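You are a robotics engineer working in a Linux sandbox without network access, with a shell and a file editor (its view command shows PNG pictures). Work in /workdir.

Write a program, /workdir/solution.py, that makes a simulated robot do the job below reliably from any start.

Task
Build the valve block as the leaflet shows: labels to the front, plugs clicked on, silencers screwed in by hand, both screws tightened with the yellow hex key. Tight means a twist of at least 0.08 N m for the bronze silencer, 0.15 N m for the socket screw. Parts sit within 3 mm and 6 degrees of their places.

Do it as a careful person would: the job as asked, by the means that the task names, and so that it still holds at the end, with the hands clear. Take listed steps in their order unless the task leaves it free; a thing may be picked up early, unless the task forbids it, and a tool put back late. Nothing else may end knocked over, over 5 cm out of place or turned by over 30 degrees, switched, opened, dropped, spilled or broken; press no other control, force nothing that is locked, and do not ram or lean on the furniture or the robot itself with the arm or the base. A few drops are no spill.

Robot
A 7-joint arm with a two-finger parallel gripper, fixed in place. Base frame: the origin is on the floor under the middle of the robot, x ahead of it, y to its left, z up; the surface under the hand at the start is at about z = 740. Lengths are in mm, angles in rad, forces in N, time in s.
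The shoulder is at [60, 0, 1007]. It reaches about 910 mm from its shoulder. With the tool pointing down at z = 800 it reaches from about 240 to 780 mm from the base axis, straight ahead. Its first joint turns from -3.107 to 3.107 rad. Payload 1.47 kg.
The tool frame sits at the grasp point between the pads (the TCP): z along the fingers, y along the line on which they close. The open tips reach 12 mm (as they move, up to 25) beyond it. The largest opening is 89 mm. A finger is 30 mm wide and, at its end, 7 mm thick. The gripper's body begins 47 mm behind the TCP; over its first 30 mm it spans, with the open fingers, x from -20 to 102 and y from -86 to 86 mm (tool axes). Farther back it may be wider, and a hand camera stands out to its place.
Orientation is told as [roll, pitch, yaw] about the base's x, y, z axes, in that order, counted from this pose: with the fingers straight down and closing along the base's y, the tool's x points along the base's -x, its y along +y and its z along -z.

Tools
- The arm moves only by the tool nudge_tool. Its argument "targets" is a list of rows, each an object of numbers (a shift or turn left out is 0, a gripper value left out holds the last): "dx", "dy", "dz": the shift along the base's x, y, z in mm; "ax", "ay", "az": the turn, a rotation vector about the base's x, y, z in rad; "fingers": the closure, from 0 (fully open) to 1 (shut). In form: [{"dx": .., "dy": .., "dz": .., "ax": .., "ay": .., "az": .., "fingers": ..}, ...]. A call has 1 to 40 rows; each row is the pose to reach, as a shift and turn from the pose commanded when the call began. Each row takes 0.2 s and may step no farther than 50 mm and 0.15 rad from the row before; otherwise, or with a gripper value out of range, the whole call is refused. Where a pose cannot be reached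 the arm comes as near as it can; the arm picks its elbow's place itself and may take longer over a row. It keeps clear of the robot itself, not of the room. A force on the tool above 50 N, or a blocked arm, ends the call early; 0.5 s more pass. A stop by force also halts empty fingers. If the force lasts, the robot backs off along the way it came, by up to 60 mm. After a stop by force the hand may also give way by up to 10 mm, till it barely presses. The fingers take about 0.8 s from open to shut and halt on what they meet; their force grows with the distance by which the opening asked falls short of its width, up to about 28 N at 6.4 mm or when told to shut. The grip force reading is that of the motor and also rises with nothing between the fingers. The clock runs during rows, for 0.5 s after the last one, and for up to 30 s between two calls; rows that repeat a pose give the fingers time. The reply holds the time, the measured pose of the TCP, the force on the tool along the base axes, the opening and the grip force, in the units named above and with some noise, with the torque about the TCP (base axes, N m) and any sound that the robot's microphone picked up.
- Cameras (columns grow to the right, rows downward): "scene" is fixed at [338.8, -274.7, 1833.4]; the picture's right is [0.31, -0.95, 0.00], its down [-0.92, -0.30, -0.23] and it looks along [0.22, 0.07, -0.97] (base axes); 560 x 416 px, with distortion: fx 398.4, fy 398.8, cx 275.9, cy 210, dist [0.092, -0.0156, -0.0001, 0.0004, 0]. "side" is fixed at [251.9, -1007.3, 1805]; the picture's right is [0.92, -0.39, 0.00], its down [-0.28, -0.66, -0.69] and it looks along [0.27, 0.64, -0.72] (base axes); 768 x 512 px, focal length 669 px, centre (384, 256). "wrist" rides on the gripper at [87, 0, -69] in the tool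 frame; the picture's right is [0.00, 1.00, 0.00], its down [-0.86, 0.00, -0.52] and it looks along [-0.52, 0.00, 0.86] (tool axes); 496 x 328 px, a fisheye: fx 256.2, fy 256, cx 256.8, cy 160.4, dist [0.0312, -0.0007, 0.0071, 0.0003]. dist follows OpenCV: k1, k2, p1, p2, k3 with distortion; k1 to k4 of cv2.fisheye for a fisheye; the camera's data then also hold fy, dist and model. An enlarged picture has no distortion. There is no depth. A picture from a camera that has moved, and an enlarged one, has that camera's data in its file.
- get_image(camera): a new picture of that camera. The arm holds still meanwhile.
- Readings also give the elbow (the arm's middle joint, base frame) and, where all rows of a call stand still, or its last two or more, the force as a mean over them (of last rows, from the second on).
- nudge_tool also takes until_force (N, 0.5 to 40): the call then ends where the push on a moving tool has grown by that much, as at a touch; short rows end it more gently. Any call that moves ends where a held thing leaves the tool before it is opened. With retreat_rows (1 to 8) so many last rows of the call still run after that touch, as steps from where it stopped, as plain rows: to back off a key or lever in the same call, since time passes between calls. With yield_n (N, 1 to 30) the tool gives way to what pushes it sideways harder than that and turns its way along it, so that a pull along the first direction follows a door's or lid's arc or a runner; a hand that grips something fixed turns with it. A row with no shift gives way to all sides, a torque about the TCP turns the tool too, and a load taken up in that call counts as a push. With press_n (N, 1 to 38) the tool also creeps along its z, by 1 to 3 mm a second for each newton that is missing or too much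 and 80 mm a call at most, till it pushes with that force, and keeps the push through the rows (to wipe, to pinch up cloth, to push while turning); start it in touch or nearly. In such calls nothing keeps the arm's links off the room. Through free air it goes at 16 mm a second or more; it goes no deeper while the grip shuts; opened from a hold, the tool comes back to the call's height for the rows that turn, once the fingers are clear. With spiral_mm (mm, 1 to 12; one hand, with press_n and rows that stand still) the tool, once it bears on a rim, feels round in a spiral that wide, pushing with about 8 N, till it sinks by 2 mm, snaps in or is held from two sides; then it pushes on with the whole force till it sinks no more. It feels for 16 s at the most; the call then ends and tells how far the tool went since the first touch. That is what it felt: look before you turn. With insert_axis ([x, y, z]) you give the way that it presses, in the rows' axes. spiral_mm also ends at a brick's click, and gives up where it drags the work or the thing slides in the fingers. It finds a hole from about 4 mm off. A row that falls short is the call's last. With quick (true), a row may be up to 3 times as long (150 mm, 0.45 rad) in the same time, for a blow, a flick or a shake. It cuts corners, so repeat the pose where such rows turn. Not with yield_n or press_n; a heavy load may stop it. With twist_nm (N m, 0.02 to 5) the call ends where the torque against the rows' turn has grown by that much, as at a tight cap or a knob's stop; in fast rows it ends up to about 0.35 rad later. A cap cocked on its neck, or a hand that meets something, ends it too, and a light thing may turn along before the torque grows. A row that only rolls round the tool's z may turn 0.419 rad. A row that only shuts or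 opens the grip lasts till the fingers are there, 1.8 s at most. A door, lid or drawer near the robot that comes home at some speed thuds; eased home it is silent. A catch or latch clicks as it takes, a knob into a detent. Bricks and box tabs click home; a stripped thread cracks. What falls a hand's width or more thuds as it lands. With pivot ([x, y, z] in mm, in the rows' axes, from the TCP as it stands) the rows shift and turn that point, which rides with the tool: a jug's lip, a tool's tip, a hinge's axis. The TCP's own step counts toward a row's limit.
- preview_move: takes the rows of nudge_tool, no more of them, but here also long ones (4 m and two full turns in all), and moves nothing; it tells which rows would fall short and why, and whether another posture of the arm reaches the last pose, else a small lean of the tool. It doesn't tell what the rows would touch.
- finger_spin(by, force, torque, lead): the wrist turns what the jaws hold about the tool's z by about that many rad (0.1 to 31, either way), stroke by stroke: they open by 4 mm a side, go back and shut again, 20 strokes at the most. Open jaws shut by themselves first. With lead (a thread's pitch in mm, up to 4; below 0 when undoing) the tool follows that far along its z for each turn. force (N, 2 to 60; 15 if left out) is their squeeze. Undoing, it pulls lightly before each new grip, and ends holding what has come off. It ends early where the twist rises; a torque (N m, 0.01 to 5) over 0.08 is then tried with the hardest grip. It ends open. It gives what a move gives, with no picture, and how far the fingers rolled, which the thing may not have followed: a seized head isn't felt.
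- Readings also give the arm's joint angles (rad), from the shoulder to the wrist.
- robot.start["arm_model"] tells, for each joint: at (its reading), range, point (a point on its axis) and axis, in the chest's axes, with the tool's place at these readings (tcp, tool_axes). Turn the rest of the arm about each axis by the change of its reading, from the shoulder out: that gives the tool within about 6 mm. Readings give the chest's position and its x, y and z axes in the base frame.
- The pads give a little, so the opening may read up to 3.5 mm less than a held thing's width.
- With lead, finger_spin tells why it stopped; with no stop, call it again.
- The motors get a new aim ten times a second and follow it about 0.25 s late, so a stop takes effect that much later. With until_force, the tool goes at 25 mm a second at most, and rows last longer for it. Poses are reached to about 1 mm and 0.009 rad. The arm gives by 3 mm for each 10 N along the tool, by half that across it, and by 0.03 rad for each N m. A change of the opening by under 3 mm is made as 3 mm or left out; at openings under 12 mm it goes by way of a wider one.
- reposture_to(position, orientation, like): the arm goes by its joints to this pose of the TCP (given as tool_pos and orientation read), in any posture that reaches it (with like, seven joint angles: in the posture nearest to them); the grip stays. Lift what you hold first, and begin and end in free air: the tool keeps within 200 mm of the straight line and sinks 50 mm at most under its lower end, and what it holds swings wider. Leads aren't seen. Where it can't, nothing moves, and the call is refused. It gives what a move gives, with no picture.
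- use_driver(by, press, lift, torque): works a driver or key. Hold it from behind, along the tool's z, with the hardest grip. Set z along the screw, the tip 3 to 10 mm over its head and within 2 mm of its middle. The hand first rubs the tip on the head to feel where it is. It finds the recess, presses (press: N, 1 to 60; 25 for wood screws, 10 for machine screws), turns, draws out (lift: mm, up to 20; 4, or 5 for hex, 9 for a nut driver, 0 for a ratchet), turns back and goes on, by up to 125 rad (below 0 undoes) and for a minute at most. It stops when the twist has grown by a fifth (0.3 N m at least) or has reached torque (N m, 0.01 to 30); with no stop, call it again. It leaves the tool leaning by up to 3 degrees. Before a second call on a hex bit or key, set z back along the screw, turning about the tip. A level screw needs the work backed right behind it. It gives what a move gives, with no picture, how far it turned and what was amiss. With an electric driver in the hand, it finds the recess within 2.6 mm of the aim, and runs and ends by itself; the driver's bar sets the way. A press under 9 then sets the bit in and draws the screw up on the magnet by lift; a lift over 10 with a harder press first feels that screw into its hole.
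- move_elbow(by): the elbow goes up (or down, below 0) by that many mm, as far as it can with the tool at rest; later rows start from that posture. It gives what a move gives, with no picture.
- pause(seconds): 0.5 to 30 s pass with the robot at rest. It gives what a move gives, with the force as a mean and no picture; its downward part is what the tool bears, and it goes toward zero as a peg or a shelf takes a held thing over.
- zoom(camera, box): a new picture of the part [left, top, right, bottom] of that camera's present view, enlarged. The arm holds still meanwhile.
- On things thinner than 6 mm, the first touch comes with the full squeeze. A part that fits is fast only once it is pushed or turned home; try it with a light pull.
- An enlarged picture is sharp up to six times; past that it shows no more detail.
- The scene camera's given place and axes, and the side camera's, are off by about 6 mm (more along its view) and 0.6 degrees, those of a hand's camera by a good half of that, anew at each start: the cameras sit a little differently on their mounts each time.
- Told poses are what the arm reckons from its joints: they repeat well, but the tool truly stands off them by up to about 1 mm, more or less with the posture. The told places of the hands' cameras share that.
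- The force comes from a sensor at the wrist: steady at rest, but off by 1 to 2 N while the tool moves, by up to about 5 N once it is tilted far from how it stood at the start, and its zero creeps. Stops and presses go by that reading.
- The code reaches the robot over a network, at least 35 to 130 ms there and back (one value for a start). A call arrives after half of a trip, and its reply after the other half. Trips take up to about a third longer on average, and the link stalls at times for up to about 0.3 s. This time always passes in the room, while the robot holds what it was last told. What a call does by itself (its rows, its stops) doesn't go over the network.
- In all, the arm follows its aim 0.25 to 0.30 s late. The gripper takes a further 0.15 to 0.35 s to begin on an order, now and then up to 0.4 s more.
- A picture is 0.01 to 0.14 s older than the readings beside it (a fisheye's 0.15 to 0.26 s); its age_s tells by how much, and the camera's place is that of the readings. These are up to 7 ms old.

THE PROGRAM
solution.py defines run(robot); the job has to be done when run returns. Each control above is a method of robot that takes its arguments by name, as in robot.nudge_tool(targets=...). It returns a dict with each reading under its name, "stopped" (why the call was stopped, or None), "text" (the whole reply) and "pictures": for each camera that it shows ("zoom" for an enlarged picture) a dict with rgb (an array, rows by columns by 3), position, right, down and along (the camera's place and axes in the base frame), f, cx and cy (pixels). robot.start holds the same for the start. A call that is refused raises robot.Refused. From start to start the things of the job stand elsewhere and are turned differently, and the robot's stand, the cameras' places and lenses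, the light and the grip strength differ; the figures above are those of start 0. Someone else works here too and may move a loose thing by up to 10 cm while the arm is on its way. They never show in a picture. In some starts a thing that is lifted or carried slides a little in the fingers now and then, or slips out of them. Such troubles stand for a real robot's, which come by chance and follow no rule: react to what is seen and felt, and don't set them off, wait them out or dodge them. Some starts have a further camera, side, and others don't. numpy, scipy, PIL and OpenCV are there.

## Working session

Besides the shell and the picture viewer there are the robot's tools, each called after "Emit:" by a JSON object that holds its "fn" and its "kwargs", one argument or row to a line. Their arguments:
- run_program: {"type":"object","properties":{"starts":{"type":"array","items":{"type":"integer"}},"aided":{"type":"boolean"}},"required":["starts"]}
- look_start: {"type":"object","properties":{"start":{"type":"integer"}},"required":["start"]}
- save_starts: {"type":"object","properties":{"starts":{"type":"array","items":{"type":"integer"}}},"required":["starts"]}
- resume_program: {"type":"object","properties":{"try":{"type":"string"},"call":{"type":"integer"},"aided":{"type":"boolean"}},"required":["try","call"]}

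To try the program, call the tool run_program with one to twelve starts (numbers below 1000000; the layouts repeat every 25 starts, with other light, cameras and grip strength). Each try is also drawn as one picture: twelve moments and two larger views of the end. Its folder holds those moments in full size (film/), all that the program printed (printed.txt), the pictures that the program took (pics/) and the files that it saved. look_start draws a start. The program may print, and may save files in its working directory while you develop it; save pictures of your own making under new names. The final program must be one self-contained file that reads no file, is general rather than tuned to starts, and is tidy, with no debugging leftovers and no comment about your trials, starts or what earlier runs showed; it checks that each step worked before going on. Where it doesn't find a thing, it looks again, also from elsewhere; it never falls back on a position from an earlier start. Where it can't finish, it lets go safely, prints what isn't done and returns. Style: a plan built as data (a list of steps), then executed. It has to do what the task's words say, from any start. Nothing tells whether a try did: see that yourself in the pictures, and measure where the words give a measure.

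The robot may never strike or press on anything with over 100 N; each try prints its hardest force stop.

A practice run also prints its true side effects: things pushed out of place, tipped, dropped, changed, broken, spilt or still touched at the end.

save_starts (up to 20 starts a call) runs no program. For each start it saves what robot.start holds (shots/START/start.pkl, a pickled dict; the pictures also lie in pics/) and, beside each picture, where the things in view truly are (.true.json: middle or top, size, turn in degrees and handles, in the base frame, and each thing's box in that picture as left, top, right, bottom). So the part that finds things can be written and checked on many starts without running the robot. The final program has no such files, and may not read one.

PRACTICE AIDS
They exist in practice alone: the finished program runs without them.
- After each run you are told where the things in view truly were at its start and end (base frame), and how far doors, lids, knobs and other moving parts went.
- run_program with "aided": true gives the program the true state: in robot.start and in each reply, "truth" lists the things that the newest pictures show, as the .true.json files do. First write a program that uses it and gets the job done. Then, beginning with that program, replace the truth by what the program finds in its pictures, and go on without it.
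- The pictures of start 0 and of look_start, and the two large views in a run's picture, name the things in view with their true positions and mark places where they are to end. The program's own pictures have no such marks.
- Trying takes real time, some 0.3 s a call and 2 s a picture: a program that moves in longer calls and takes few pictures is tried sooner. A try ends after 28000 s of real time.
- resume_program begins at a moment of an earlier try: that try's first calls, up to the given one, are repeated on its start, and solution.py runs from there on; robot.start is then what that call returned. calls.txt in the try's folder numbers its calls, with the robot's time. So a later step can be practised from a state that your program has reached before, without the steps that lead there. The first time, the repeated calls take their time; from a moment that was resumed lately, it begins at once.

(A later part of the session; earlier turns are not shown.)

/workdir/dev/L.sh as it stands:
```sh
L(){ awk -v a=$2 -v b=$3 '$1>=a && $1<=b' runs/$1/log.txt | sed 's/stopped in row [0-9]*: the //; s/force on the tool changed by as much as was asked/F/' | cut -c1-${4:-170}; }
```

Emit:
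{"fn": "run_program", "kwargs": {
  "starts": [200,119,120,121]
}}

```text
start 200: the program ran to its end; ended at 1367 s after 820 calls; force stops 0; side effects: none; picture: runs/032_start200/film.png
truly, at the start (base frame, mm): air valve middle [752.0, 191.0, 760.0], turned -117.0 degrees; air valve middle [770.0, 118.0, 760.0], turned -109.0 degrees; air valve middle [658.0, 73.0, 760.0], turned -76.0 degrees; blanking block middle [676.0, 314.0, 757.0], turned 173.0 degrees; clamp bar middle [390.0, -218.0, 747.0], turned 39.0 degrees; indicator plug middle [536.0, 89.0, 749.0], turned 167.0 degrees; indicator plug middle [698.0, 125.0, 753.0], turned -64.0 degrees; indicator plug middle [645.0, 10.0, 753.0], turned -99.0 degrees; bronze silencer middle [554.0, -422.0, 778.0], turned -101.0 degrees; socket screw middle [538.0, -505.0, 761.0], turned -101.0 degrees; bronze silencer middle [546.0, -463.0, 778.0], turned -101.0 degrees; socket screw middle [531.0, -546.0, 761.0], turned -101.0 degrees; parts holder middle [542.0, -484.0, 753.0], turned -101.0 degrees; t-handle hex key middle [711.0, -446.0, 801.0], turned -59.0 degrees
truly, at the end (base frame, mm): air valve middle [640.0, -163.0, 796.0], turned -90.0 degrees; air valve middle [640.0, -196.0, 796.0], turned -91.0 degrees; air valve middle [640.0, -132.0, 796.0], turned -91.0 degrees; blanking block middle [640.0, -228.0, 793.0], turned -90.0 degrees; clamp bar middle [627.0, -180.0, 817.0], turned 90.0 degrees; indicator plug middle [654.0, -196.0, 823.0], turned 89.0 degrees; indicator plug middle [654.0, -132.0, 823.0], turned -91.0 degrees; indicator plug middle [654.0, -164.0, 823.0], turned 89.0 degrees; bronze silencer middle [658.0, -78.0, 789.0], turned -89.0 degrees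; socket screw middle [628.0, -102.0, 819.0], turned 0.0 degrees; bronze silencer middle [658.0, -282.0, 789.0], turned -95.0 degrees; socket screw middle [628.0, -258.0, 820.0], turned -138.0 degrees
[219] put a valve on station 3: the valve is not where it was
[818] done

start 119: the program ran to its end; ended at 1275 s after 725 calls; force stops 0; side effects: none; picture: runs/032_start119/film.png
truly, at the start (base frame, mm): air valve middle [830.0, 224.0, 760.0], turned 69.0 degrees; air valve middle [686.0, 220.0, 760.0], turned -122.0 degrees; air valve middle [739.0, 134.0, 760.0], turned 159.0 degrees; blanking block middle [637.0, 356.0, 757.0], turned -123.0 degrees; clamp bar middle [483.0, -157.0, 747.0], turned -99.0 degrees; indicator plug middle [546.0, 220.0, 753.0], turned -66.0 degrees; indicator plug middle [539.0, 68.0, 749.0], turned -9.0 degrees; indicator plug middle [567.0, 155.0, 753.0], turned -130.0 degrees; bronze silencer middle [567.0, -346.0, 778.0], turned -106.0 degrees; socket screw middle [543.0, -426.0, 761.0], turned -106.0 degrees; bronze silencer middle [555.0, -386.0, 778.0], turned -106.0 degrees; socket screw middle [531.0, -467.0, 761.0], turned -106.0 degrees; parts holder middle [549.0, -406.0, 753.0], turned -106.0 degrees; t-handle hex key middle [711.0, -347.0, 801.0], turned -80.0 degrees
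truly, at the end (base frame, mm): air valve middle [641.0, -96.0, 796.0], turned -90.0 degrees; air valve middle [640.0, -64.0, 796.0], turned -90.0 degrees; air valve middle [639.0, -32.0, 796.0], turned -90.0 degrees; blanking block middle [640.0, -128.0, 793.0], turned -90.0 degrees; clamp bar middle [627.0, -79.0, 817.0], turned -90.0 degrees; indicator plug middle [654.0, -64.0, 823.0], turned -90.0 degrees; indicator plug middle [653.0, -32.0, 823.0], turned 90.0 degrees; indicator plug middle [655.0, -96.0, 823.0], turned 90.0 degrees; bronze silencer middle [658.0, 22.0, 789.0], turned -72.0 degrees; socket screw middle [628.0, -2.0, 819.0], turned -50.0 degrees; bronze silencer middle [658.0, -182.0, 789.0], turned -62.0 degrees; socket screw middle [628.0, -158.0, 820.0], turned -41.0 degrees; leaflet middle [873.0, -135.0, 873.0], turned -91.0 degrees
[725] done

start 120: the program ran to its end; ended at 872 s after 580 calls; force stops 0; side effects: vb silencer0 on the floor; picture: runs/032_start120/film.png
truly, at the start (base frame, mm): air valve middle [653.0, 244.0, 760.0], turned -84.0 degrees; air valve middle [799.0, 152.0, 760.0], turned -63.0 degrees; air valve middle [659.0, 107.0, 760.0], turned -76.0 degrees; blanking block middle [638.0, 378.0, 757.0], turned 149.0 degrees; clamp bar middle [756.0, -15.0, 747.0], turned 103.0 degrees; indicator plug middle [545.0, 165.0, 749.0], turned -115.0 degrees; indicator plug middle [467.0, 81.0, 753.0], turned -85.0 degrees; indicator plug middle [544.0, 20.0, 753.0], turned -117.0 degrees; bronze silencer middle [488.0, -277.0, 778.0], turned -88.0 degrees; socket screw middle [490.0, -361.0, 761.0], turned -88.0 degrees; bronze silencer middle [489.0, -319.0, 778.0], turned -88.0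 degrees; socket screw middle [492.0, -403.0, 761.0], turned -88.0 degrees; t-handle hex key middle [669.0, -358.0, 801.0], turned -81.0 degrees; parts holder middle [490.0, -340.0, 753.0], turned -88.0 degrees; key holder middle [669.0, -358.0, 766.0], turned -81.0 degrees; leaflet middle [902.0, -153.0, 873.0], turned -90.0 degrees
truly, at the end (base frame, mm): air valve middle [653.0, 244.0, 760.0], turned -84.0 degrees; air valve middle [799.0, 152.0, 760.0], turned -63.0 degrees; air valve middle [659.0, 107.0, 760.0], turned -76.0 degrees; blanking block middle [638.0, 378.0, 757.0], turned 149.0 degrees; clamp bar middle [756.0, -15.0, 747.0], turned 103.0 degrees; indicator plug middle [545.0, 165.0, 749.0], turned -115.0 degrees; indicator plug middle [467.0, 81.0, 753.0], turned -85.0 degrees; indicator plug middle [544.0, 20.0, 753.0], turned -117.0 degrees; bronze silencer middle [-106.0, -464.0, 10.0], turned 141.0 degrees; socket screw middle [490.0, -361.0, 761.0], turned -88.0 degrees; bronze silencer middle [658.0, 22.0, 789.0], turned -97.0 degrees; socket screw middle [492.0, -403.0, 761.0], turned -88.0 degrees; t-handle hex key middle [669.0, -358.0, 801.0], turned -81.0 degrees
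[37] start the left silencer in its port: the silencer slipped out of the fingers
[191] start the right silencer in its port: no silencer is to be seen
[234] start the right silencer in its port: no silencer is to be seen
[277] start the right silencer in its port: no silencer is to be seen
[320] start the right silencer in its port: no silencer is to be seen
[363] start the right silencer in its port: no silencer is to be seen
[406] start the right silencer in its port: no silencer is to be seen
[449] start the right silencer in its port: no silencer is to be seen
[492] start the right silencer in its port: no silencer is to be seen
[535] start the right silencer in its port: no silencer is to be seen
[578] start the right silencer in its port: no silencer is to be seen
[580] Not done from step 3 start the right silencer in its port

start 121: the program ran to its end; ended at 1336 s after 768 calls; force stops 0; side effects: none; picture: runs/032_start121/film.png
truly, at the start (base frame, mm): air valve middle [815.0, 257.0, 760.0], turned -118.0 degrees; air valve middle [678.0, 294.0, 760.0], turned -102.0 degrees; air valve middle [700.0, 233.0, 760.0], turned 115.0 degrees; blanking block middle [604.0, 362.0, 757.0], turned -12.0 degrees; clamp bar middle [421.0, -206.0, 747.0], turned -96.0 degrees; indicator plug middle [528.0, 196.0, 753.0], turned -72.0 degrees; indicator plug middle [599.0, 249.0, 753.0], turned -100.0 degrees; indicator plug middle [484.0, 108.0, 753.0], turned -94.0 degrees; bronze silencer middle [586.0, -222.0, 778.0], turned -80.0 degrees; socket screw middle [601.0, -304.0, 761.0], turned -80.0 degrees; bronze silencer middle [593.0, -263.0, 778.0], turned -80.0 degrees; socket screw middle [608.0, -346.0, 761.0], turned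 -80.0 degrees
truly, at the end (base frame, mm): air valve middle [640.0, -46.0, 796.0], turned -90.0 degrees; air valve middle [640.0, -13.0, 796.0], turned -90.0 degrees; air valve middle [640.0, 19.0, 796.0], turned -90.0 degrees; blanking block middle [640.0, -77.0, 793.0], turned -90.0 degrees; clamp bar middle [627.0, -30.0, 817.0], turned -90.0 degrees; indicator plug middle [654.0, -13.0, 823.0], turned 90.0 degrees; indicator plug middle [654.0, -46.0, 823.0], turned 90.0 degrees; indicator plug middle [654.0, 19.0, 823.0], turned -90.0 degrees; bronze silencer middle [658.0, 72.0, 789.0], turned -69.0 degrees; socket screw middle [628.0, 48.0, 819.0], turned -12.0 degrees; bronze silencer middle [658.0, -132.0, 789.0], turned -1.0 degrees; socket screw middle [628.0, -108.0, 820.0], turned -95.0 degrees; parts holder middle [597.0, -284.0, 753.0], turned -80.0 degrees; leaflet middle [881.0, -50.0, 873.0], turned -95.0 degrees; t-handle hex key middle [698.0, -337.0, 801.0], turned -68.0 degrees
[335] put the blanking block on station 4: the blanking block has slid in the fingers
[768] done
```

```bash
cd /workdir; ls; . dev/L.sh; L 032_start120 20 60 200 | grep -v " base \| over " | head -100; wc -l src/*
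```

```text
dev
pics
runs
shots
solution.py
src
start0
view
  26   35.2 calib 5 0.913
  26   35.2 calib 5 0.870
  26   35.2 calib 5 0.947
  26   35.2 calib 5 0.916
  26   35.2 calib 3 0.913
  26   35.2 calib 3 0.873
  26   35.2 calib 3 0.949
  26   35.2 calib 3 0.916
  26   35.2 calib 2 0.913
  26   35.2 calib 2 0.870
  26   35.2 calib 2 0.948
  26   35.2 calib 2 0.915
  26   35.2 calibrated 0.368 <[639.9 -79.1 776. ] yaw -1.57 zz 1.00> <[ 85.6   2.  -68.7] yaw 1.57 zz 0.86>
  26   35.2 noticed parts holder <[ 490.5 -337.8  766. ] yaw -1.54 zz 1.00> P(a8222 s1.00 p0.92 e0.97 m1378)
  26   35.2 noticed key holder <[ 669.2 -357.3  792. ] yaw -2.99 zz 1.00> P(a5750 s1.00 p0.93 e0.97 m1021)
  26   35.2 noticed hex key <[ 669.8 -356.9  748. ] yaw 1.72 zz 1.00> P(a2117 s1.00 p0.96 e0.97 m425)
  26   35.2 noticed silencer <[ 489.6 -316.5  766. ] yaw 2.68 zz 1.00> P(a531 s1.00 p0.96 e0.77 m196)
  26   35.2 noticed silencer <[ 487.4 -275.8  765.9] yaw 2.77 zz 1.00> P(a440 s1.00 p0.95 e0.69 m144)
  26   35.2 noticed clamp bar <[755.  -14.6 740. ] yaw -1.35 zz 1.00> P(a5351 s1.00 p1.00 e1.00 m1218)
  26   35.2 noticed valve <[653.5 245.1 740. ] yaw -1.48 zz 1.00> P(a2079 s1.00 p0.90 e0.94 m686)
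  26   35.2 noticed valve <[659.9 106.6 740. ] yaw -1.31 zz 1.00> P(a2146 s1.00 p0.90 e0.88 m622)
  26   35.2 noticed valve <[798.4 152.2 740. ] yaw -1.10 zz 1.00> P(a1729 s1.00 p0.83 e0.87 m532)
  26   35.2 noticed blanking block <[638.8 378.5 740. ] yaw 2.61 zz 1.00> P(a1808 s1.00 p0.96 e0.93 m442)
  26   35.2 noticed plug <[465.8  82.2 740.1] yaw 1.65 zz 1.00> P(a621 s1.00 p0.95 e0.99 m201)
  26   35.2 noticed plug <[548.8 177.  748.9] yaw -0.96 zz 0.00> P(a522 s1.00 p0.98 e0.98 m218)
  26   35.2 noticed plug <[545.9  22.4 765.7] yaw 1.16 zz -0.96> P(a703 s1.00 p0.98 e0.85 m183)
  26   35.2 noticed screw <[ 491.  -359.7  766. ] yaw 0.83 zz 1.00> P(a169 s1.00 p0.75 e0.86 m65)
  26   35.2 noticed screw <[ 490.6 -401.9  766.1] yaw -2.77 zz 1.00> P(a159 s1.00 p0.68 e0.86 m61)
  26   35.2 ==== step 1 start the left silencer in its port cpu 28
  29   62.7 examined silencer <[ 488.  -276.3  766. ] yaw -3.06 zz 1.00> P(a536 s1.00 p0.96 e0.94 m281) [(1, 0)]
  29   62.7 pick silencer <[ 488.  -276.3  766. ] yaw -0.37 zz 1.00> 19 <[ 0.  0. 41.] yaw 1.57 zz -1.00> None
  32   67.5 before closing P(a605 s1.00 p0.89 e0.93 m265) 0.068
  36   73.2 >> heard: thud
  36   73.2 >> stopped: the held thing left the tool
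  37   74.2 !! start the left silencer in its port: the silencer slipped out of the fingers
  38   75.9 >> heard: thud, thud
    76 src/a_geom.py
   163 src/b_shape.py
    63 src/c_kin.py
   277 src/d_view.py
    85 src/e_kinds.py
   223 src/f_world.py
    66 src/g_arm.py
   322 src/h_plan.py
   287 src/i_hand.py
   425 src/j_work.py
    41 src/k_run.py
  2028 total
```

```bash
cd /workdir; cat src/a_geom.py src/b_shape.py src/c_kin.py
```

```text
"""Builds the valve block: silencers, valves, blanking block, plugs, clamp bar and screws.

Lengths are in mm, angles in rad. A pose is a 4 x 4 matrix. The job is the list PLAN at the end of the file.
"""
import functools
import itertools
import math
from collections import namedtuple

import cv2
import numpy as np
from scipy.optimize import least_squares
from scipy.spatial.transform import Rotation

# ---------------------------------------------------------------- poses

X, Y, Z = np.eye(3)


def turn(vector):
    return cv2.Rodrigues(np.asarray(vector, float))[0]


def turn_of(matrix):
    return Rotation.from_matrix(matrix[:3, :3]).as_rotvec()


def pose(place=(0, 0, 0), axes=None):
    result = np.eye(4)
    result[:3, 3] = place
    if axes is not None:
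        result[:3, :3] = axes
    return result


def invert(frame):
    return pose(-frame[:3, :3].T @ frame[:3, 3], frame[:3, :3].T)


def carry(frame, points):
    return np.asarray(points, float) @ frame[:3, :3].T + frame[:3, 3]


def shifted(frame, by):
    return pose(frame[:3, 3] + by, frame[:3, :3])


def swung(frame, about, vector):
    """The pose turned by a rotation vector about a point."""
    return pose(about, turn(vector)) @ shifted(frame, -np.asarray(about))


def twist(six):
    return pose(six[:3], turn(six[3:]))


def twist_of(frame):
    return np.r_[frame[:3, 3], turn_of(frame)]


def wrap(angle, period=2 * math.pi):
    return (angle + period / 2) % period - period / 2


def heading(vector):
    return math.atan2(vector[1], vector[0])


def level(angle):
    return np.array([math.cos(angle), math.sin(angle), 0.0])


def norm(vector):
    return float(np.linalg.norm(vector))


# ---------------------------------------------------------------- shapes

CORNERS = np.array(list(itertools.product((0, 1), repeat=3)))
PAINTS = ('mirror', 'grey', 'white', 'black', 'blue', 'navy', 'red', 'orange', 'yellow', 'brass', 'bronze')
Block = namedtuple('Block', 'low high rounding paint')
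Rod = namedtuple('Rod', 'at radius foot top rounding paint')


def block(x, y, foot, top, at=(0, 0), rounding=0.0, paint='grey'):
    half = np.array([x, y]) / 2
    return Block(np.r_[at - half, foot], np.r_[at + half, top], rounding, paint)


def rod(radius, foot, top, at=(0, 0), rounding=(0.0, 0.0), paint='grey'):
    return Rod(np.array(at, float), radius, foot, top, rounding, paint)


def spread(length, spacing):
    """Evenly spaced shares of a length, each in the middle of its stretch."""
    count = max(1, round(length / spacing))
    return (np.arange(count) + 0.5) / count


def ring(radius, spacing):
    """Level unit vectors to evenly spaced points of a circle."""
    angles = 2 * math.pi * spread(max(2 * math.pi * radius, 8 * spacing), spacing)
    return np.c_[np.cos(angles), np.sin(angles), np.zeros_like(angles)]


def corners_of(piece):
    if isinstance(piece, Block):
        return piece.low + CORNERS * (piece.high - piece.low)
    return np.vstack([np.r_[piece.at, z] + piece.radius * ring(2, 1.05) for z in (piece.foot, piece.top)])


class Shape:
    """A rigid thing made of blocks and upright rods.

    Rims (x, y, z, radius) are the mouths of holes: they show in a picture but hide nothing.
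    """

    def __init__(self, *pieces, rims=()):
        self.pieces, self.rims = pieces, rims
        self.blocks = [piece for piece in pieces if isinstance(piece, Block)]
        self.rods = [piece for piece in pieces if isinstance(piece, Rod)]
        self.hull = np.vstack([corners_of(piece) for piece in pieces])
        self.middle = (self.hull.min(0) + self.hull.max(0)) / 2
        self.radius = np.linalg.norm(self.hull - self.middle, axis=1).max()
        self.balls = np.vstack([np.c_[low + rounding + CORNERS * (high - low - 2 * rounding), [rounding] * 8]
                                for low, high, rounding, _ in self.blocks]
                               + [np.c_[corners_of(piece), np.zeros(24)] for piece in self.rods])

    def lowest(self, up):
        """The height of the shape's lowest point over its origin, with this direction upward."""
        return (self.balls @ np.r_[up, -1]).min()

    @functools.lru_cache(maxsize=256)
    def skin(self, spacing):
        """Points all over the faces, with the normals, as long as the area that each stands for, and the paints."""
        faces = []
        for low, high, _, paint in self.blocks:
            for axis, side in itertools.product(range(3), (0, 1)):
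                shares = [[side] if other == axis else spread(high[other] - low[other], spacing) for other in range(3)]
                points = low + np.array(list(itertools.product(*shares))) * (high - low)
                area = np.prod(np.delete(high - low, axis)) / len(points)
                faces.append((points, np.eye(3)[axis] * (2 * side - 1) * area, paint))
        for at, radius, foot, top, _, paint in self.rods:
            out, heights = ring(radius, spacing), foot + (top - foot) * spread(top - foot, spacing)
            area = 2 * math.pi * radius * (top - foot) / len(out) / len(heights)
            faces += [(np.r_[at, z] + radius * out, out * area, paint) for z in heights]
            disc = np.vstack([reach * ring(reach, spacing) for reach in radius * spread(radius, spacing)])
            faces += [(np.r_[at, z] + disc, Z * side * math.pi * radius ** 2 / len(disc), paint)
                      for z, side in ((foot, -1), (top, 1))]
        return (np.vstack([points for points, _, _ in faces]),
                np.vstack([np.broadcast_to(normals, points.shape) for points, normals, _ in faces]),
                np.concatenate([np.full(len(points), PAINTS.index(paint)) for points, _, paint in faces]))

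    @functools.lru_cache(maxsize=256)
    def creases(self, spacing):
        """Along all edges: the middle of the rounding, the edge's way, the two faces' normals, and the rounding."""
        rows = []

        def add(points, *others):
            rows.append(np.hstack([points] + [np.broadcast_to(other, points.shape) for other in others]))

        for low, high, rounding, _ in self.blocks:
            size = high - low - 2 * rounding
            for corner, axis in itertools.product(CORNERS, range(3)):
                if not corner[axis] and size[axis] > spacing:
                    way, first, second = np.roll(np.eye(3), -axis, 0)
                    add(low + rounding + corner * size + np.outer(spread(size[axis], spacing), way * size), way,
                        first * (2 * corner - 1), second * (2 * corner - 1), rounding)
        for at, radius, foot, top, roundings, _ in self.rods:
            out = ring(radius, spacing)
            for z, side, rounding in zip((foot, top), (-1, 1), roundings):
                add(np.r_[at, z - side * rounding] + out * (radius - rounding), np.cross(Z, out), out, side * Z, rounding)
        for x, y, z, radius in self.rims:
            out, facing = ring(radius, spacing), Z if z > self.hull[:, 2].min() else -Z
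            add((x, y, z) + out * radius, np.cross(Z, out), facing, facing, 0)
        return np.split(np.vstack(rows), 5, axis=1)

    def cloud(self):
        """Points on the faces, edges and corners, for keeping clear of the shape."""
        spacing = max(3.0, self.radius / 30)
        return np.vstack([self.hull, self.skin(spacing)[0], self.creases(spacing)[0]])

    def edges(self, eye, spacing):
        """Points on the edges and outlines that the eye can see, with the edges' ways."""
        cores, ways, first, second, rounding = self.creases(spacing)
        rays, between = eye - cores, (first + second) / math.sqrt(2)
        grazed = np.cross(ways, rays)
        grazed *= np.sign((grazed * between).sum(1, keepdims=True)) / np.linalg.norm(grazed, axis=1, keepdims=True)
        facing = np.c_[(rays * first).sum(1), (rays * second).sum(1)] > 0
        outline = facing[:, 0] != facing[:, 1]
        keep = outline | (facing[:, 0] & (rounding[:, 0] < 1.5))
        points, ways = [(cores + rounding * np.where(outline[:, None], grazed, between))[keep]], [ways[keep]]
        for at, radius, foot, top, roundings, _ in self.rods:
            off = eye[:2] - at
            heights = np.arange(foot + roundings[0] + spacing / 2, top - roundings[1], spacing)
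            for side in (-1, 1) if norm(off) > radius else ():
                angle = heading(off) + side * math.acos(radius / norm(off))
                points.append(np.r_[at, 0] + radius * level(angle) + np.outer(heights, Z))
                ways.append(np.outer(np.ones_like(heights), Z))
        points, ways = np.vstack(points), np.vstack(ways)
        keep = ~self.hides(points, eye, -0.15)
        return points[keep], ways[keep]

    def hides(self, points, eye, grown):
        """Which of the points the shape, grown by a margin, hides from the eye."""
        rays = eye - points
        rays[np.abs(rays) < 1e-9] = 1e-9
        hidden = np.zeros(len(points), bool)
        for low, high, rounding, _ in self.blocks:
            more = grown - 0.3 * rounding
            if min(high - low) > -2 * more:
                first, second = (low - more - points) / rays, (high + more - points) / rays
                enter, leave = np.minimum(first, second).max(1), np.maximum(first, second).min(1)
                hidden |= np.maximum(enter, 0) < np.minimum(leave, 1)
        square = (rays[:, :2] ** 2).sum(1)
        for at, radius, foot, top, roundings, _ in self.rods:
            more, off = grown - 0.3 * max(roundings), points[:, :2] - at
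            nearest = -(off * rays[:, :2]).sum(1) / square
            half = np.sqrt(np.maximum(nearest ** 2 - ((off ** 2).sum(1) - (radius + more) ** 2) / square, 0))
            first, second = (foot - more - points[:, 2]) / rays[:, 2], (top + more - points[:, 2]) / rays[:, 2]
            enter = np.maximum(nearest - half, np.minimum(first, second))
            leave = np.minimum(nearest + half, np.maximum(first, second))
            hidden |= np.maximum(enter, 0) < np.minimum(leave, 1)
        return hidden

    def distance(self, points):
        """How far each point is from the shape; 0 inside it."""
        nearest = np.full(len(points), np.inf)
        for low, high, _, _ in self.blocks:
            outside = np.maximum(np.maximum(low - points, points - high), 0)
            nearest = np.minimum(nearest, np.linalg.norm(outside, axis=1))
        for at, radius, foot, top, _, _ in self.rods:
            across = np.maximum(np.linalg.norm(points[:, :2] - at, axis=1) - radius, 0)
            along = np.maximum(np.maximum(foot - points[:, 2], points[:, 2] - top), 0)
            nearest = np.minimum(nearest, np.hypot(across, along))
        return nearest


# ---------------------------------------------------------------- the arm's geometry

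BENCH = 740.0
SHOULDER = np.array([60.0, 0.0, 1007.0])
UPPER_ARM, FOREARM = (293.0, 52.5), (342.5, -77.5)      # along each link and across it
WRIST_ACROSS, WRIST_ALONG = 76.0, 246.8                 # from the wrist joint to the TCP
STRETCH = 643.0                                         # farthest the wrist joint is sent from the shoulder
ROLL_LIMIT = 2.9                                        # of the last joint, with room to spare
HAND_DOWN = np.diag([-1.0, 1.0, -1.0])


def joints_for(tool, stretch=STRETCH, roll_limit=ROLL_LIMIT):
    """The elbow-up joint angles that put the tool at this pose, or None."""
    upper, fore = math.hypot(*UPPER_ARM), math.hypot(*FOREARM)
    along = tool[:3, 2]
    root = tool[:3, 3] - WRIST_ALONG * along - SHOULDER
    forearm = np.array([root[0], root[1], 0.0])
    for _ in range(25):
        out = forearm - (forearm @ along) * along
        out /= norm(out) + 1e-9
        wrist = root - WRIST_ACROSS * out
        span = min(max(norm(wrist), 100.0), upper + fore - 1e-3)
        swing = heading(wrist)
        pitch = math.atan2(math.hypot(wrist[0], wrist[1]), wrist[2])
        lift = pitch - math.acos((upper ** 2 + span ** 2 - fore ** 2) / (2 * upper * span))
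        drop = pitch + math.acos((fore ** 2 + span ** 2 - upper ** 2) / (2 * fore * span))
        lift, drop = lift - math.atan2(*UPPER_ARM[::-1]), drop - math.atan2(*FOREARM[::-1])
        before = forearm
        forearm = np.array([math.sin(drop) * math.cos(swing), math.sin(drop) * math.sin(swing), math.cos(drop)])
        if norm(forearm - before) < 1e-3:
            break
    else:
        return None
    bend = math.acos(np.clip(forearm @ along, -1, 1))
    if not 200 < norm(wrist) <= stretch or bend < 0.3:
        return None
    hinge, elbow = np.cross(out, along), np.array([-math.sin(swing), math.cos(swing), 0.0])
    forearm_roll = math.atan2(np.cross(elbow, hinge) @ forearm, elbow @ hinge)
    roll = math.atan2(np.cross(out, tool[:3, 0]) @ along, out @ tool[:3, 0])
    if abs(roll) > roll_limit or abs(forearm_roll) > 1.9:
        return None
    return np.array([swing, lift, 0.0, drop - lift, forearm_roll, bend, roll])


def tool_at(joints):
    """The tool's pose at these joint angles."""
    frame = pose(SHOULDER)
    links = [(Z, (0, 0, 0)), (Y, (0, 0, 0)), (Z, (UPPER_ARM[1], 0, UPPER_ARM[0])),
             (Y, (FOREARM[1], 0, FOREARM[0])), (Z, (0, 0, 0)), (Y, (-WRIST_ACROSS, 0, WRIST_ALONG)), (Z, (0, 0, 0))]
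    for (axis, reach), angle in zip(links, joints):
        frame = frame @ pose(axes=turn(axis * angle)) @ pose(reach)
    return frame @ pose(axes=turn(Z * math.pi))


def hand_down(place, yaw):
    return pose(place, turn(Z * yaw) @ HAND_DOWN)


def tip_depth(opening):
    """How far the finger tips reach beyond the TCP at this opening."""
    return math.sqrt(55 ** 2 - (opening / 2 - 9) ** 2) - 30
```

```bash
cd /workdir; cat src/d_view.py src/e_kinds.py
```

```text
# ---------------------------------------------------------------- pictures

# Each paint's hue and the half width round it (degrees), and its least and most saturation, with the bench as grey.
HUES = {'blue': (222, 22, 0.45, 2), 'navy': (226, 26, 0.14, 0.75), 'red': (0, 13, 0.38, 2), 'orange': (25, 13, 0.33, 2),
        'yellow': (53, 17, 0.3, 2), 'brass': (47, 21, 0.3, 2), 'bronze': (27, 12, 0.2, 0.58)}
EDGE_BIAS = 0.12
Placed = namedtuple('Placed', 'shape pose')
Proof = namedtuple('Proof', 'area shown paint edges merit')


def ramp(values, middle, width):
    return np.clip((values - middle) / width + 0.5, 0, 1)


def coarse(spacing):
    """The nearest of a few standard spacings, so that sampled shapes can be reused."""
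    return 2 ** (round(3 * math.log2(spacing)) / 3)


@functools.lru_cache(maxsize=None)
def fingers(opening):
    """The fingers and their links at an opening in whole millimetres, in the tool frame."""
    tip = tip_depth(opening)
    return Shape(*(block(width, outer - inner, tip - back, tip - front, (0, side * (opening + inner + outer) / 2))
                   for width, inner, outer, front, back in ((30, 0.6, 7, 0, 18), (30, 0.6, 14, 17, 45),
                                                            (34, 2, 26, 36, 60), (34, 2, 55, 48, 90))
                   for side in (-1, 1)))


class Eye:
    """The hand's camera: its pose in the tool frame, its lens and its colour cast."""

    def __init__(self, picture, tool):
        self.lens = picture
        self.mount = invert(tool) @ pose(picture['position'], np.c_[picture['right'], picture['down'], picture['along']])
        self.mount[:3, :3] = turn(turn_of(self.mount))
        self.cast = np.ones(3, np.float32)

    def box(self, seen, radius):
        """The part of the fisheye picture that holds a ball, whose middle is given in the camera's frame."""
        lens, off = self.lens, math.atan2(norm(seen[:2]), seen[2])
        middle = np.array([lens['cx'], lens['cy']]) + lens['f'] * off * level(heading(seen))[:2]
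        size = np.array(lens['rgb'].shape[1::-1])
        half = np.clip(lens['f'] * math.atan2(radius, norm(seen)), 35, size.min() / 2)
        middle = np.clip(middle, half, size - half)
        return [int(round(side)) for side in (*(middle - half), *(middle + half))]


class View:
    """An undistorted picture from the hand's camera, with the pose and opening that the hand had."""

    def __init__(self, picture, tool, opening, eye):
        self.rgb = picture['rgb']
        self.focal, self.centre = picture['f'], np.array([picture['cx'], picture['cy']])
        self.size = np.array(self.rgb.shape[1::-1])
        self.tool, self.eye, self.fingers = tool, eye, Placed(fingers(round(opening)), tool)
        self.smooth = cv2.GaussianBlur(np.sqrt(self.rgb.astype(np.float32) + 8) * 16, (0, 0), 0.7)
        self.grain = float(np.median(np.linalg.norm(np.diff(self.smooth, axis=1), axis=2)))

    @property
    def camera(self):
        return self.tool @ self.eye.mount

    def pixels(self, points):
        seen = carry(invert(self.camera), points)
        return seen[..., :2] / np.maximum(seen[..., 2:], 1.0) * self.focal + self.centre

    def holds(self, pixels, border=4):
        return ((pixels > border) & (pixels < self.size - 1 - border)).all(-1)

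    def brightness(self, points):
        columns, rows = np.clip(np.round(self.pixels(points)), 0, self.size - 1).astype(int).T
        return self.smooth[rows, columns].max(1)

    def point_at(self, pixel, height):
        """Where the ray of this pixel meets the level plane at this height."""
        ray = self.camera[:3, :3] @ np.r_[(np.asarray(pixel) - self.centre) / self.focal, 1]
        return self.camera[:3, 3] + ray * (height - self.camera[2, 3]) / min(ray[2], -1e-3)

    def scale(self, point):
        """Millimetres per pixel at this point."""
        return max(carry(invert(self.camera), point)[2], 30.0) / self.focal

    def covered(self, placed, grown):
        """The mask of the pixels that these placed shapes cover, grown by some pixels."""
        mask = np.zeros(self.size[::-1], np.uint8)
        for thing in placed:
            for piece in thing.shape.pieces:
                corners = np.clip(self.pixels(carry(thing.pose, corners_of(piece))), -20000, 20000)
                cv2.fillConvexPoly(mask, cv2.convexHull(np.round(corners).astype(np.int32)), 1)
        return cv2.dilate(mask, np.ones((2 * grown + 1,) * 2, np.uint8)) > 0

    def hidden(self, points, screens):
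        """Which of the points lie behind or deep within these placed shapes."""
        hidden, eye = np.zeros(len(points), bool), self.camera[:3, 3]
        points = points + 3 * (eye - points) / np.linalg.norm(eye - points, axis=1, keepdims=True)
        middle = points.mean(0) if len(points) else eye
        ray, width = eye - middle, np.linalg.norm(points - middle, axis=1).max(initial=0)
        for screen in screens:
            off = carry(screen.pose, screen.shape.middle) - middle
            if norm(off - ray * np.clip(off @ ray / (ray @ ray + 1e-9), 0, 1)) < screen.shape.radius + width:
                inward = invert(screen.pose)
                hidden |= screen.shape.hides(carry(inward, points), carry(inward, eye), 0.3)
        return hidden

    def paints(self):
        """For each paint and pixel: 1 where it is that paint, -1 where it is not, 0 where the picture cannot tell."""
        def hsv(blur):
            colours = cv2.GaussianBlur(self.rgb.astype(np.float32), (0, 0), blur) / self.eye.cast
            return cv2.split(cv2.cvtColor(colours / 255, cv2.COLOR_RGB2HSV))

        def hued(name, hue, saturation, value):
            middle, half, least, most = HUES[name]
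            return (ramp(-np.abs(wrap(hue - middle, 360)), -half, 6) * ramp(saturation, least, 0.12)
                    * ramp(-saturation, -most, 0.08) * ramp(value * saturation, 0.05, 0.03))

        hue, saturation, value = sharp = hsv(0.8)
        maps = {name: hued(name, *sharp) for name in HUES}
        distance = max(norm(self.point_at(self.size / 2, BENCH + 40) - self.camera[:3, 3]), 90)
        maps['bronze'] = hued('bronze', *hsv(1.5 * self.focal / distance))      # blurred over its speckles
        blind = self.covered([self.fingers], 3)
        bright = value / np.median(value[~blind & (saturation <= max(0.2, np.median(saturation)))])
        maps['black'] = ramp(-bright, -0.62, 0.4) * ramp(-saturation * bright, -0.2, 0.08)
        maps['grey'] = ramp(-saturation, -0.28, 0.1)
        maps['mirror'] = np.ones_like(value)
        warm = ramp(saturation * np.cos(np.radians(hue - 45)), 0.06, 0.03)
        maps['white'] = 0.45 + (warm - 0.45) * maps['grey'] * ramp(bright, 0.5, 0.1)     # colours may be print on it
        stack = np.array([2 * maps[name] - 1 for name in PAINTS], np.float32) * ~blind
        stack[:, [0, -1], :] = stack[:, :, [0, -1]] = 0
        return stack

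    def painted(self, frames, points, normals, paints):
        """For a shape's skin at each of some poses: how its points' paints agree, the solid angles that they fill,
        and a score. A paint that the bare bench shows too earns nothing."""
        frames = invert(self.camera) @ np.asarray(frames)
        axes = frames[:, :3, :3].transpose(0, 2, 1)
        seen = points @ axes + frames[:, None, :3, 3]
        pixels = seen[..., :2] / np.maximum(seen[..., 2:], 1.0) * self.focal + self.centre
        columns, rows = np.moveaxis(np.clip(np.round(pixels), 0, self.size - 1).astype(int), -1, 0)
        filled = np.maximum(-(seen * (normals @ axes)).sum(-1), 0) / np.square(seen).sum(-1) ** 1.5
        marks = self.paints[paints, rows, columns]
        return marks, filled, (np.minimum(marks, paints > PAINTS.index('grey')) * filled).sum(1)

    def faces(self, shape, frame, screens):
        """The part of a shape's skin that faces the camera and that nothing hides."""
        eye = carry(invert(frame), self.camera[:3, 3])
        points, normals, paints = shape.skin(coarse(max(shape.radius / 14, 2 * self.scale(carry(frame, shape.middle)))))
        keep = ((eye - points) * normals).sum(1) > 0
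        lifted = points[keep] + 0.02 * normals[keep] / np.linalg.norm(normals[keep], axis=1, keepdims=True)
        keep[keep] = ~shape.hides(lifted, eye, 0) & ~self.hidden(carry(frame, lifted), screens)
        return points[keep], normals[keep], paints[keep]

    def edges(self, shape, frame, screens):
        """Points on the edges of a shape that should show, the edges' directions, and the points' spacing."""
        spacing = coarse(max(3 * self.scale(carry(frame, shape.middle)), shape.radius / 120))
        points, ways = shape.edges(carry(invert(frame), self.camera[:3, 3]), spacing)
        points, ways = carry(frame, points), ways @ frame[:3, :3].T
        keep = self.holds(self.pixels(points))
        keep[keep] = ~self.hidden(points[keep], [*screens, self.fingers])
        return points[keep], ways[keep], spacing

    def edges_near(self, points, ways, reach):
        """For points on a model's edges: the picture's edge near each, the direction across it, and its strength."""
        pixels = self.pixels(points)
        along = self.pixels(points + 0.1 * ways) - pixels
        along /= np.linalg.norm(along, axis=1, keepdims=True) + 1e-12
        across = np.c_[-along[:, 1], along[:, 0]]
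        steps = np.arange(-math.ceil(reach) - 1, math.ceil(reach) + 1.01, 0.5)
        profile = 0
        for side in (-1.5, 0, 1.5):
            grid = (pixels[:, None] + across[:, None] * steps[:, None] + along[:, None] * side).astype(np.float32)
            profile = profile + cv2.remap(self.smooth, grid[..., 0], grid[..., 1], cv2.INTER_LINEAR,
                                          borderMode=cv2.BORDER_REPLICATE) / 3
        slope, steps = np.linalg.norm(profile[:, 2:] - profile[:, :-2], axis=2), steps[1:-1]
        peak = (slope[:, 1:-1] > slope[:, :-2]) & (slope[:, 1:-1] >= slope[:, 2:])
        merit = np.where(peak, np.sqrt(slope[:, 1:-1]) * np.exp(-0.5 * (steps[1:-1] / (0.8 * reach)) ** 2), 0)
        rows, best = np.arange(len(points)), merit.argmax(1) + 1
        before, top, after = slope[rows, best - 1], slope[rows, best], slope[rows, best + 1]
        offset = steps[best] + 0.25 * (before - after) / np.minimum(before - 2 * top + after, -1e-6)
        strength = np.where(merit.max(1) > 0, np.clip((top - 1.5 * self.grain - 0.5) / 6, 0, 1), 0)
        return np.where(strength > 0, offset, 0), across, strength


def slide(shape, frame, views, screens, step, plane=np.eye(3)):
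    """Slides and turns a shape till its paints lie best on those in the views. Gives its pose and score.

    It keeps to the plane of the first two of these axes.
    """
    faces = [(view, view.faces(shape, frame, screens)) for view in views]
    finest = min(view.scale(carry(frame, shape.middle)) for view in views)
    for _ in range(80):
        middle = carry(frame, shape.middle)
        tries = np.repeat([swung(frame, middle, plane[:, 2] * side * step / shape.radius) for side in (0, -1, 1)], 9, axis=0)
        tries[:, :3, 3] += step * np.array(list(itertools.product((0, -1, 1), repeat=2)) * 3) @ plane[:, :2].T
        scores = sum(view.painted(tries, *skin)[2] for view, skin in faces)
        frame = tries[scores.argmax()]
        if not scores.argmax():
            step /= 2
            if step < max(finest / 2, 0.2):
                break
    return frame, scores.max()


def fit(shape, start, views, slack, basis=None, reach=3.0, screens=(), begin=(0,) * 6):
    """Lays a shape's edges on those in the views, from a pose that is up to `reach` mm off.

    `slack` is how far the pose may shift and turn in the axes of `basis` (level axes at its middle if left out), and
    `begin` is the shift and turn that is tried first.
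    """
    basis = pose(carry(start, shape.middle)) if basis is None else basis
    change, firmness = np.array(begin, float), np.diag(1 / np.square(slack))
    frame = basis @ twist(change) @ invert(basis) @ start
    for share in (1, 1, 0.7, 0.5, 0.3, 0.15, 0, 0):
        normal, right = firmness.copy(), firmness @ -change
        for view in views:
            points, ways, _ = view.edges(shape, frame, screens)
            if len(points) < 8:
                continue
            middle, scale = points.mean(0), view.scale(points.mean(0))
            pixels_reach = max(reach * share / scale, 0.6 / scale, 2.0)
            offset, across, strength = view.edges_near(points, ways, pixels_reach)
            seen = carry(invert(view.camera), points)
            slant = -(across * seen[:, :2]).sum(1, keepdims=True) / seen[:, 2:]
            pull = np.c_[across, slant] * view.focal / seen[:, 2:] @ view.camera[:3, :3].T
            rows = np.c_[pull @ basis[:3, :3], np.cross(carry(invert(basis), points) - change[:3], pull @ basis[:3, :3])]
            weight = strength / (1 + (offset / (0.35 * pixels_reach)) ** 2) * min(1, 150 / len(points)) / 0.5 ** 2
            # Light and blur bias all edges of one picture alike: allow for a small false shift, zoom and turn.
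            size = math.sqrt(((points - middle) ** 2).sum(1).mean())
            bias = max(EDGE_BIAS, 0.3 * scale) * np.c_[pull, np.cross(points - middle, pull) / size,
                                                       pull @ (middle - view.camera[:3, 3]) / size]
            rows, shared = np.c_[rows, offset], bias.T * weight
            sums = rows.T @ (rows * weight[:, None])
            sums -= (shared @ rows).T @ np.linalg.solve(shared @ bias + np.eye(7), shared @ rows)
            normal, right = normal + sums[:6, :6], right + sums[:6, 6]
        change += np.linalg.solve(normal, right)
        frame = basis @ twist(change) @ invert(basis) @ start
    return frame


def judge(shape, frame, views, screens=()):
    """How well the views bear out a shape at a pose.

    Gives the area in view, the share of the shape that is within the pictures, the shares of its paint and of its
    edges that agree with them, and a merit by which rival poses can be ranked.
    """
    area = whole = agreed = earned = length = borne = 1e-6
    for view in views:
        (marks,), (filled,), (score,) = view.painted([frame], *view.faces(shape, frame, screens))
        square = norm(carry(frame, shape.middle) - view.camera[:3, 3]) ** 2
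        area, whole = area + square * filled @ (marks != 0), whole + square * filled.sum()
        agreed, earned = agreed + square * filled @ marks, earned + square * score
        points, ways, spacing = view.edges(shape, frame, screens)
        if len(points):
            scale = view.scale(points.mean(0))
            offset, _, strength = view.edges_near(points, ways, max(0.6 / scale, 2.0))
            borne += spacing * np.minimum(2 * strength, 1) @ (np.abs(offset) < max(1.0, 0.35 / scale))
            length += spacing * len(points)
    return Proof(area, area / whole, 0.5 + 0.5 * agreed / area, borne / (length + 1), earned / 10 + 2 * borne - length)


def settle(shape, start, view, slack, basis=None, screens=()):
    """The best of several fits to a close view, which begin at a pose and round it. Gives the pose and its proof."""
    levers = np.repeat([1, shape.radius], 3)
    begins = [np.zeros(6)] + [np.eye(6)[axis] * by / levers for by in (1.3, -1.3, 3, -3) for axis in range(6)
                              if slack[axis] * levers[axis] > 0.7 * abs(by)]
    best = None
    for begin in begins:
        frame = fit(shape, start, [view], slack, basis, 2, screens, begin)
        proof = judge(shape, frame, [view], screens)
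        if best is None or proof.merit > best[1].merit + 5:
            best = frame, proof
        if proof.edges > 0.88:
            break
    return best


# ---------------------------------------------------------------- the things of the job

QUARTER, HALF = math.pi / 2, math.pi


class Kind:
    """A kind of thing. Its origin is the middle of the face that it is mounted by, and its z points up from there.

    `folds` is how often it looks the same in a turn about z (0 for a round thing), and `rests` are the turns that
    take it from upright to each way in which it can lie on a level surface. Its `stations` are the rests in which the
    hand sets it down for a new grip.
    """

    def __init__(self, name, count, folds, shape, rests=(Z * 0,), feet=0.0):
        self.name, self.count, self.folds, self.shape, self.feet = name, count, folds, shape, feet
        self.rests = [turn(rest) for rest in rests]
        self.stations = [rest for rest in self.rests if rest[2, 2] > -0.5]
        self.paint, self.heart = shape.pieces[0].paint, corners_of(shape.pieces[0]).mean(0)

    def standing(self, axes, spot, floor):
        """The pose with these axes that rests on a floor with its heart over a spot."""
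        place = spot - axes @ self.heart
        return pose((*place[:2], floor + self.feet - self.shape.lowest(axes[2])), axes)

    def headings(self, axes, count=12):
        """These axes turned about the vertical in steps, leaving out those that look the same."""
        steps = count if abs(axes[2, 2]) < 0.999 else count // self.folds if self.folds else 1
        return [turn(Z * 2 * math.pi * step / count) @ axes for step in range(steps)]

    def like(self, frame, model):
        """Of the poses that look the same as this one, the nearest to a model."""
        angle = heading((invert(frame) @ model)[:, 0])
        return frame @ pose(axes=turn(Z * (angle - wrap(angle, 2 * math.pi / self.folds) if self.folds else angle)))

    def gap(self, frame, other):
        """The farthest that any point lies from its like at the other pose."""
        return np.linalg.norm(carry(self.like(frame, other), self.shape.hull) - carry(other, self.shape.hull), axis=1).max()

    def apart(self, frame, other):
        """Whether two poses differ by more than a fit would mend."""
        return self.gap(frame, other) > 7 or norm(turn_of(invert(self.like(frame, other)) @ other)) > 0.6


def label(foot, top):
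    return block(18, 0.1, foot, top, (0, -25.9))


STATIONS = (-48, -16, 16, 48)
PORTS, POSTS = ((-102, 18), (102, 18)), ((-78, -12), (78, -12))
BAR_TOP = 48
SLOTS = (-63.75, -21.25, 21.25, 63.75)
PIN_HOLES = ((0, -14, 0, 4.6), (0, 14, 0, 3.1))
ON_SIDES = (Z * 0, Y * QUARTER, Y * -QUARTER, X * QUARTER, X * -QUARTER)

LEAFLET = Kind('leaflet', 1, 1, Shape(block(420, 1, 0, 303, paint='white')), [X * -0.523])
MANIFOLD = Kind('manifold', 1, 1, Shape(
    block(280, 104, -30.1, -30, paint='navy'), block(240, 69.5, -30, -0.05, paint='mirror'), block(240, 69.5, -0.05, 0),
    *(rod(radius, 0, 7, (x, y), paint='brass') for x in STATIONS for y, radius in ((-14, 4), (14, 2.5))),
    *(rod(8.8, 0, 37.6, post) for post in POSTS),
    rims=[(*port, 0, 5.75) for port in PORTS] + [(*post, 37.6, 4.25) for post in POSTS]
    + [(x, y, -26, 3.4) for x in (-130, 130) for y in (-42, 42)]), feet=5.9)
TRAY = Kind('parts holder', 1, 2, Shape(block(170, 50, -25, 0, paint='white')), feet=1)
STAND = Kind('key holder', 1, 4, Shape(block(63.8, 63.8, -48, 0, paint='white'), rims=[(0, 0, 0, 4.6)]), feet=4)
BAR = Kind('clamp bar', 1, 2, Shape(
    block(184, 26, 0, 14, paint='yellow'), rims=[(x, 0, *mouth) for x in (-78, 78) for mouth in ((14, 4.5), (0, 10))]),
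    [Z * 0, X * QUARTER, X * HALF])
KEY = Kind('hex key', 1, 2, Shape(block(76, 15.9, 88.4, 106, rounding=3.9, paint='yellow'), rod(3.3, 1.6, 88.4, paint='black')),
           [X * (QUARTER - 0.05), Y * (QUARTER - 0.362)])
VALVE = Kind('valve', 3, 1, Shape(
    block(21.66, 27.6, 0, 34, (0, -12), 0.5, 'blue'), block(21.66, 24, 0, 34, (0, 13.8), 0.5, 'black'),
    block(9.6, 7.6, 34, 40.5, (0, 14), paint='brass'), label(14, 30), rims=PIN_HOLES), [*ON_SIDES, X * (HALF - 0.17)])
BLANK = Kind('blanking block', 1, 1, Shape(block(21.66, 51.6, 0, 34, rounding=0.5, paint='red'), label(14, 30), rims=PIN_HOLES),
             [*ON_SIDES, X * HALF])
PLUG = Kind('plug', 3, 2, Shape(
    block(17.8, 19.9, 0, 24, rounding=1.6, paint='orange'), rod(3, 24, 26, rounding=(0, 0.8)),
    block(10.6, 8.6, -0.05, 0.05, paint='orange')), [Z * 0, Y * QUARTER, X * QUARTER, Y * (HALF - 0.3), X * (HALF - 0.27)])
SILENCER = Kind('silencer', 2, 0, Shape(
    rod(8.95, 6, 30, paint='bronze'), rod(7.5, 10, 32.1, paint='bronze'), rod(9.95, 0, 6, paint='brass'),
    rod(5, -7, 0, paint='brass')),
    [Z * 0, X * (QUARTER + 0.04), X * HALF])
SCREW = Kind('screw', 2, 0, Shape(rod(6.45, 0, 8, rounding=(0.5, 0.5), paint='black'), rod(3.9, -17, 0, paint='black')),
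             [Z * 0, X * (QUARTER - 0.15), X * HALF])
KINDS = (LEAFLET, MANIFOLD, TRAY, STAND, BAR, KEY, VALVE, BLANK, PLUG, SILENCER, SCREW)
```

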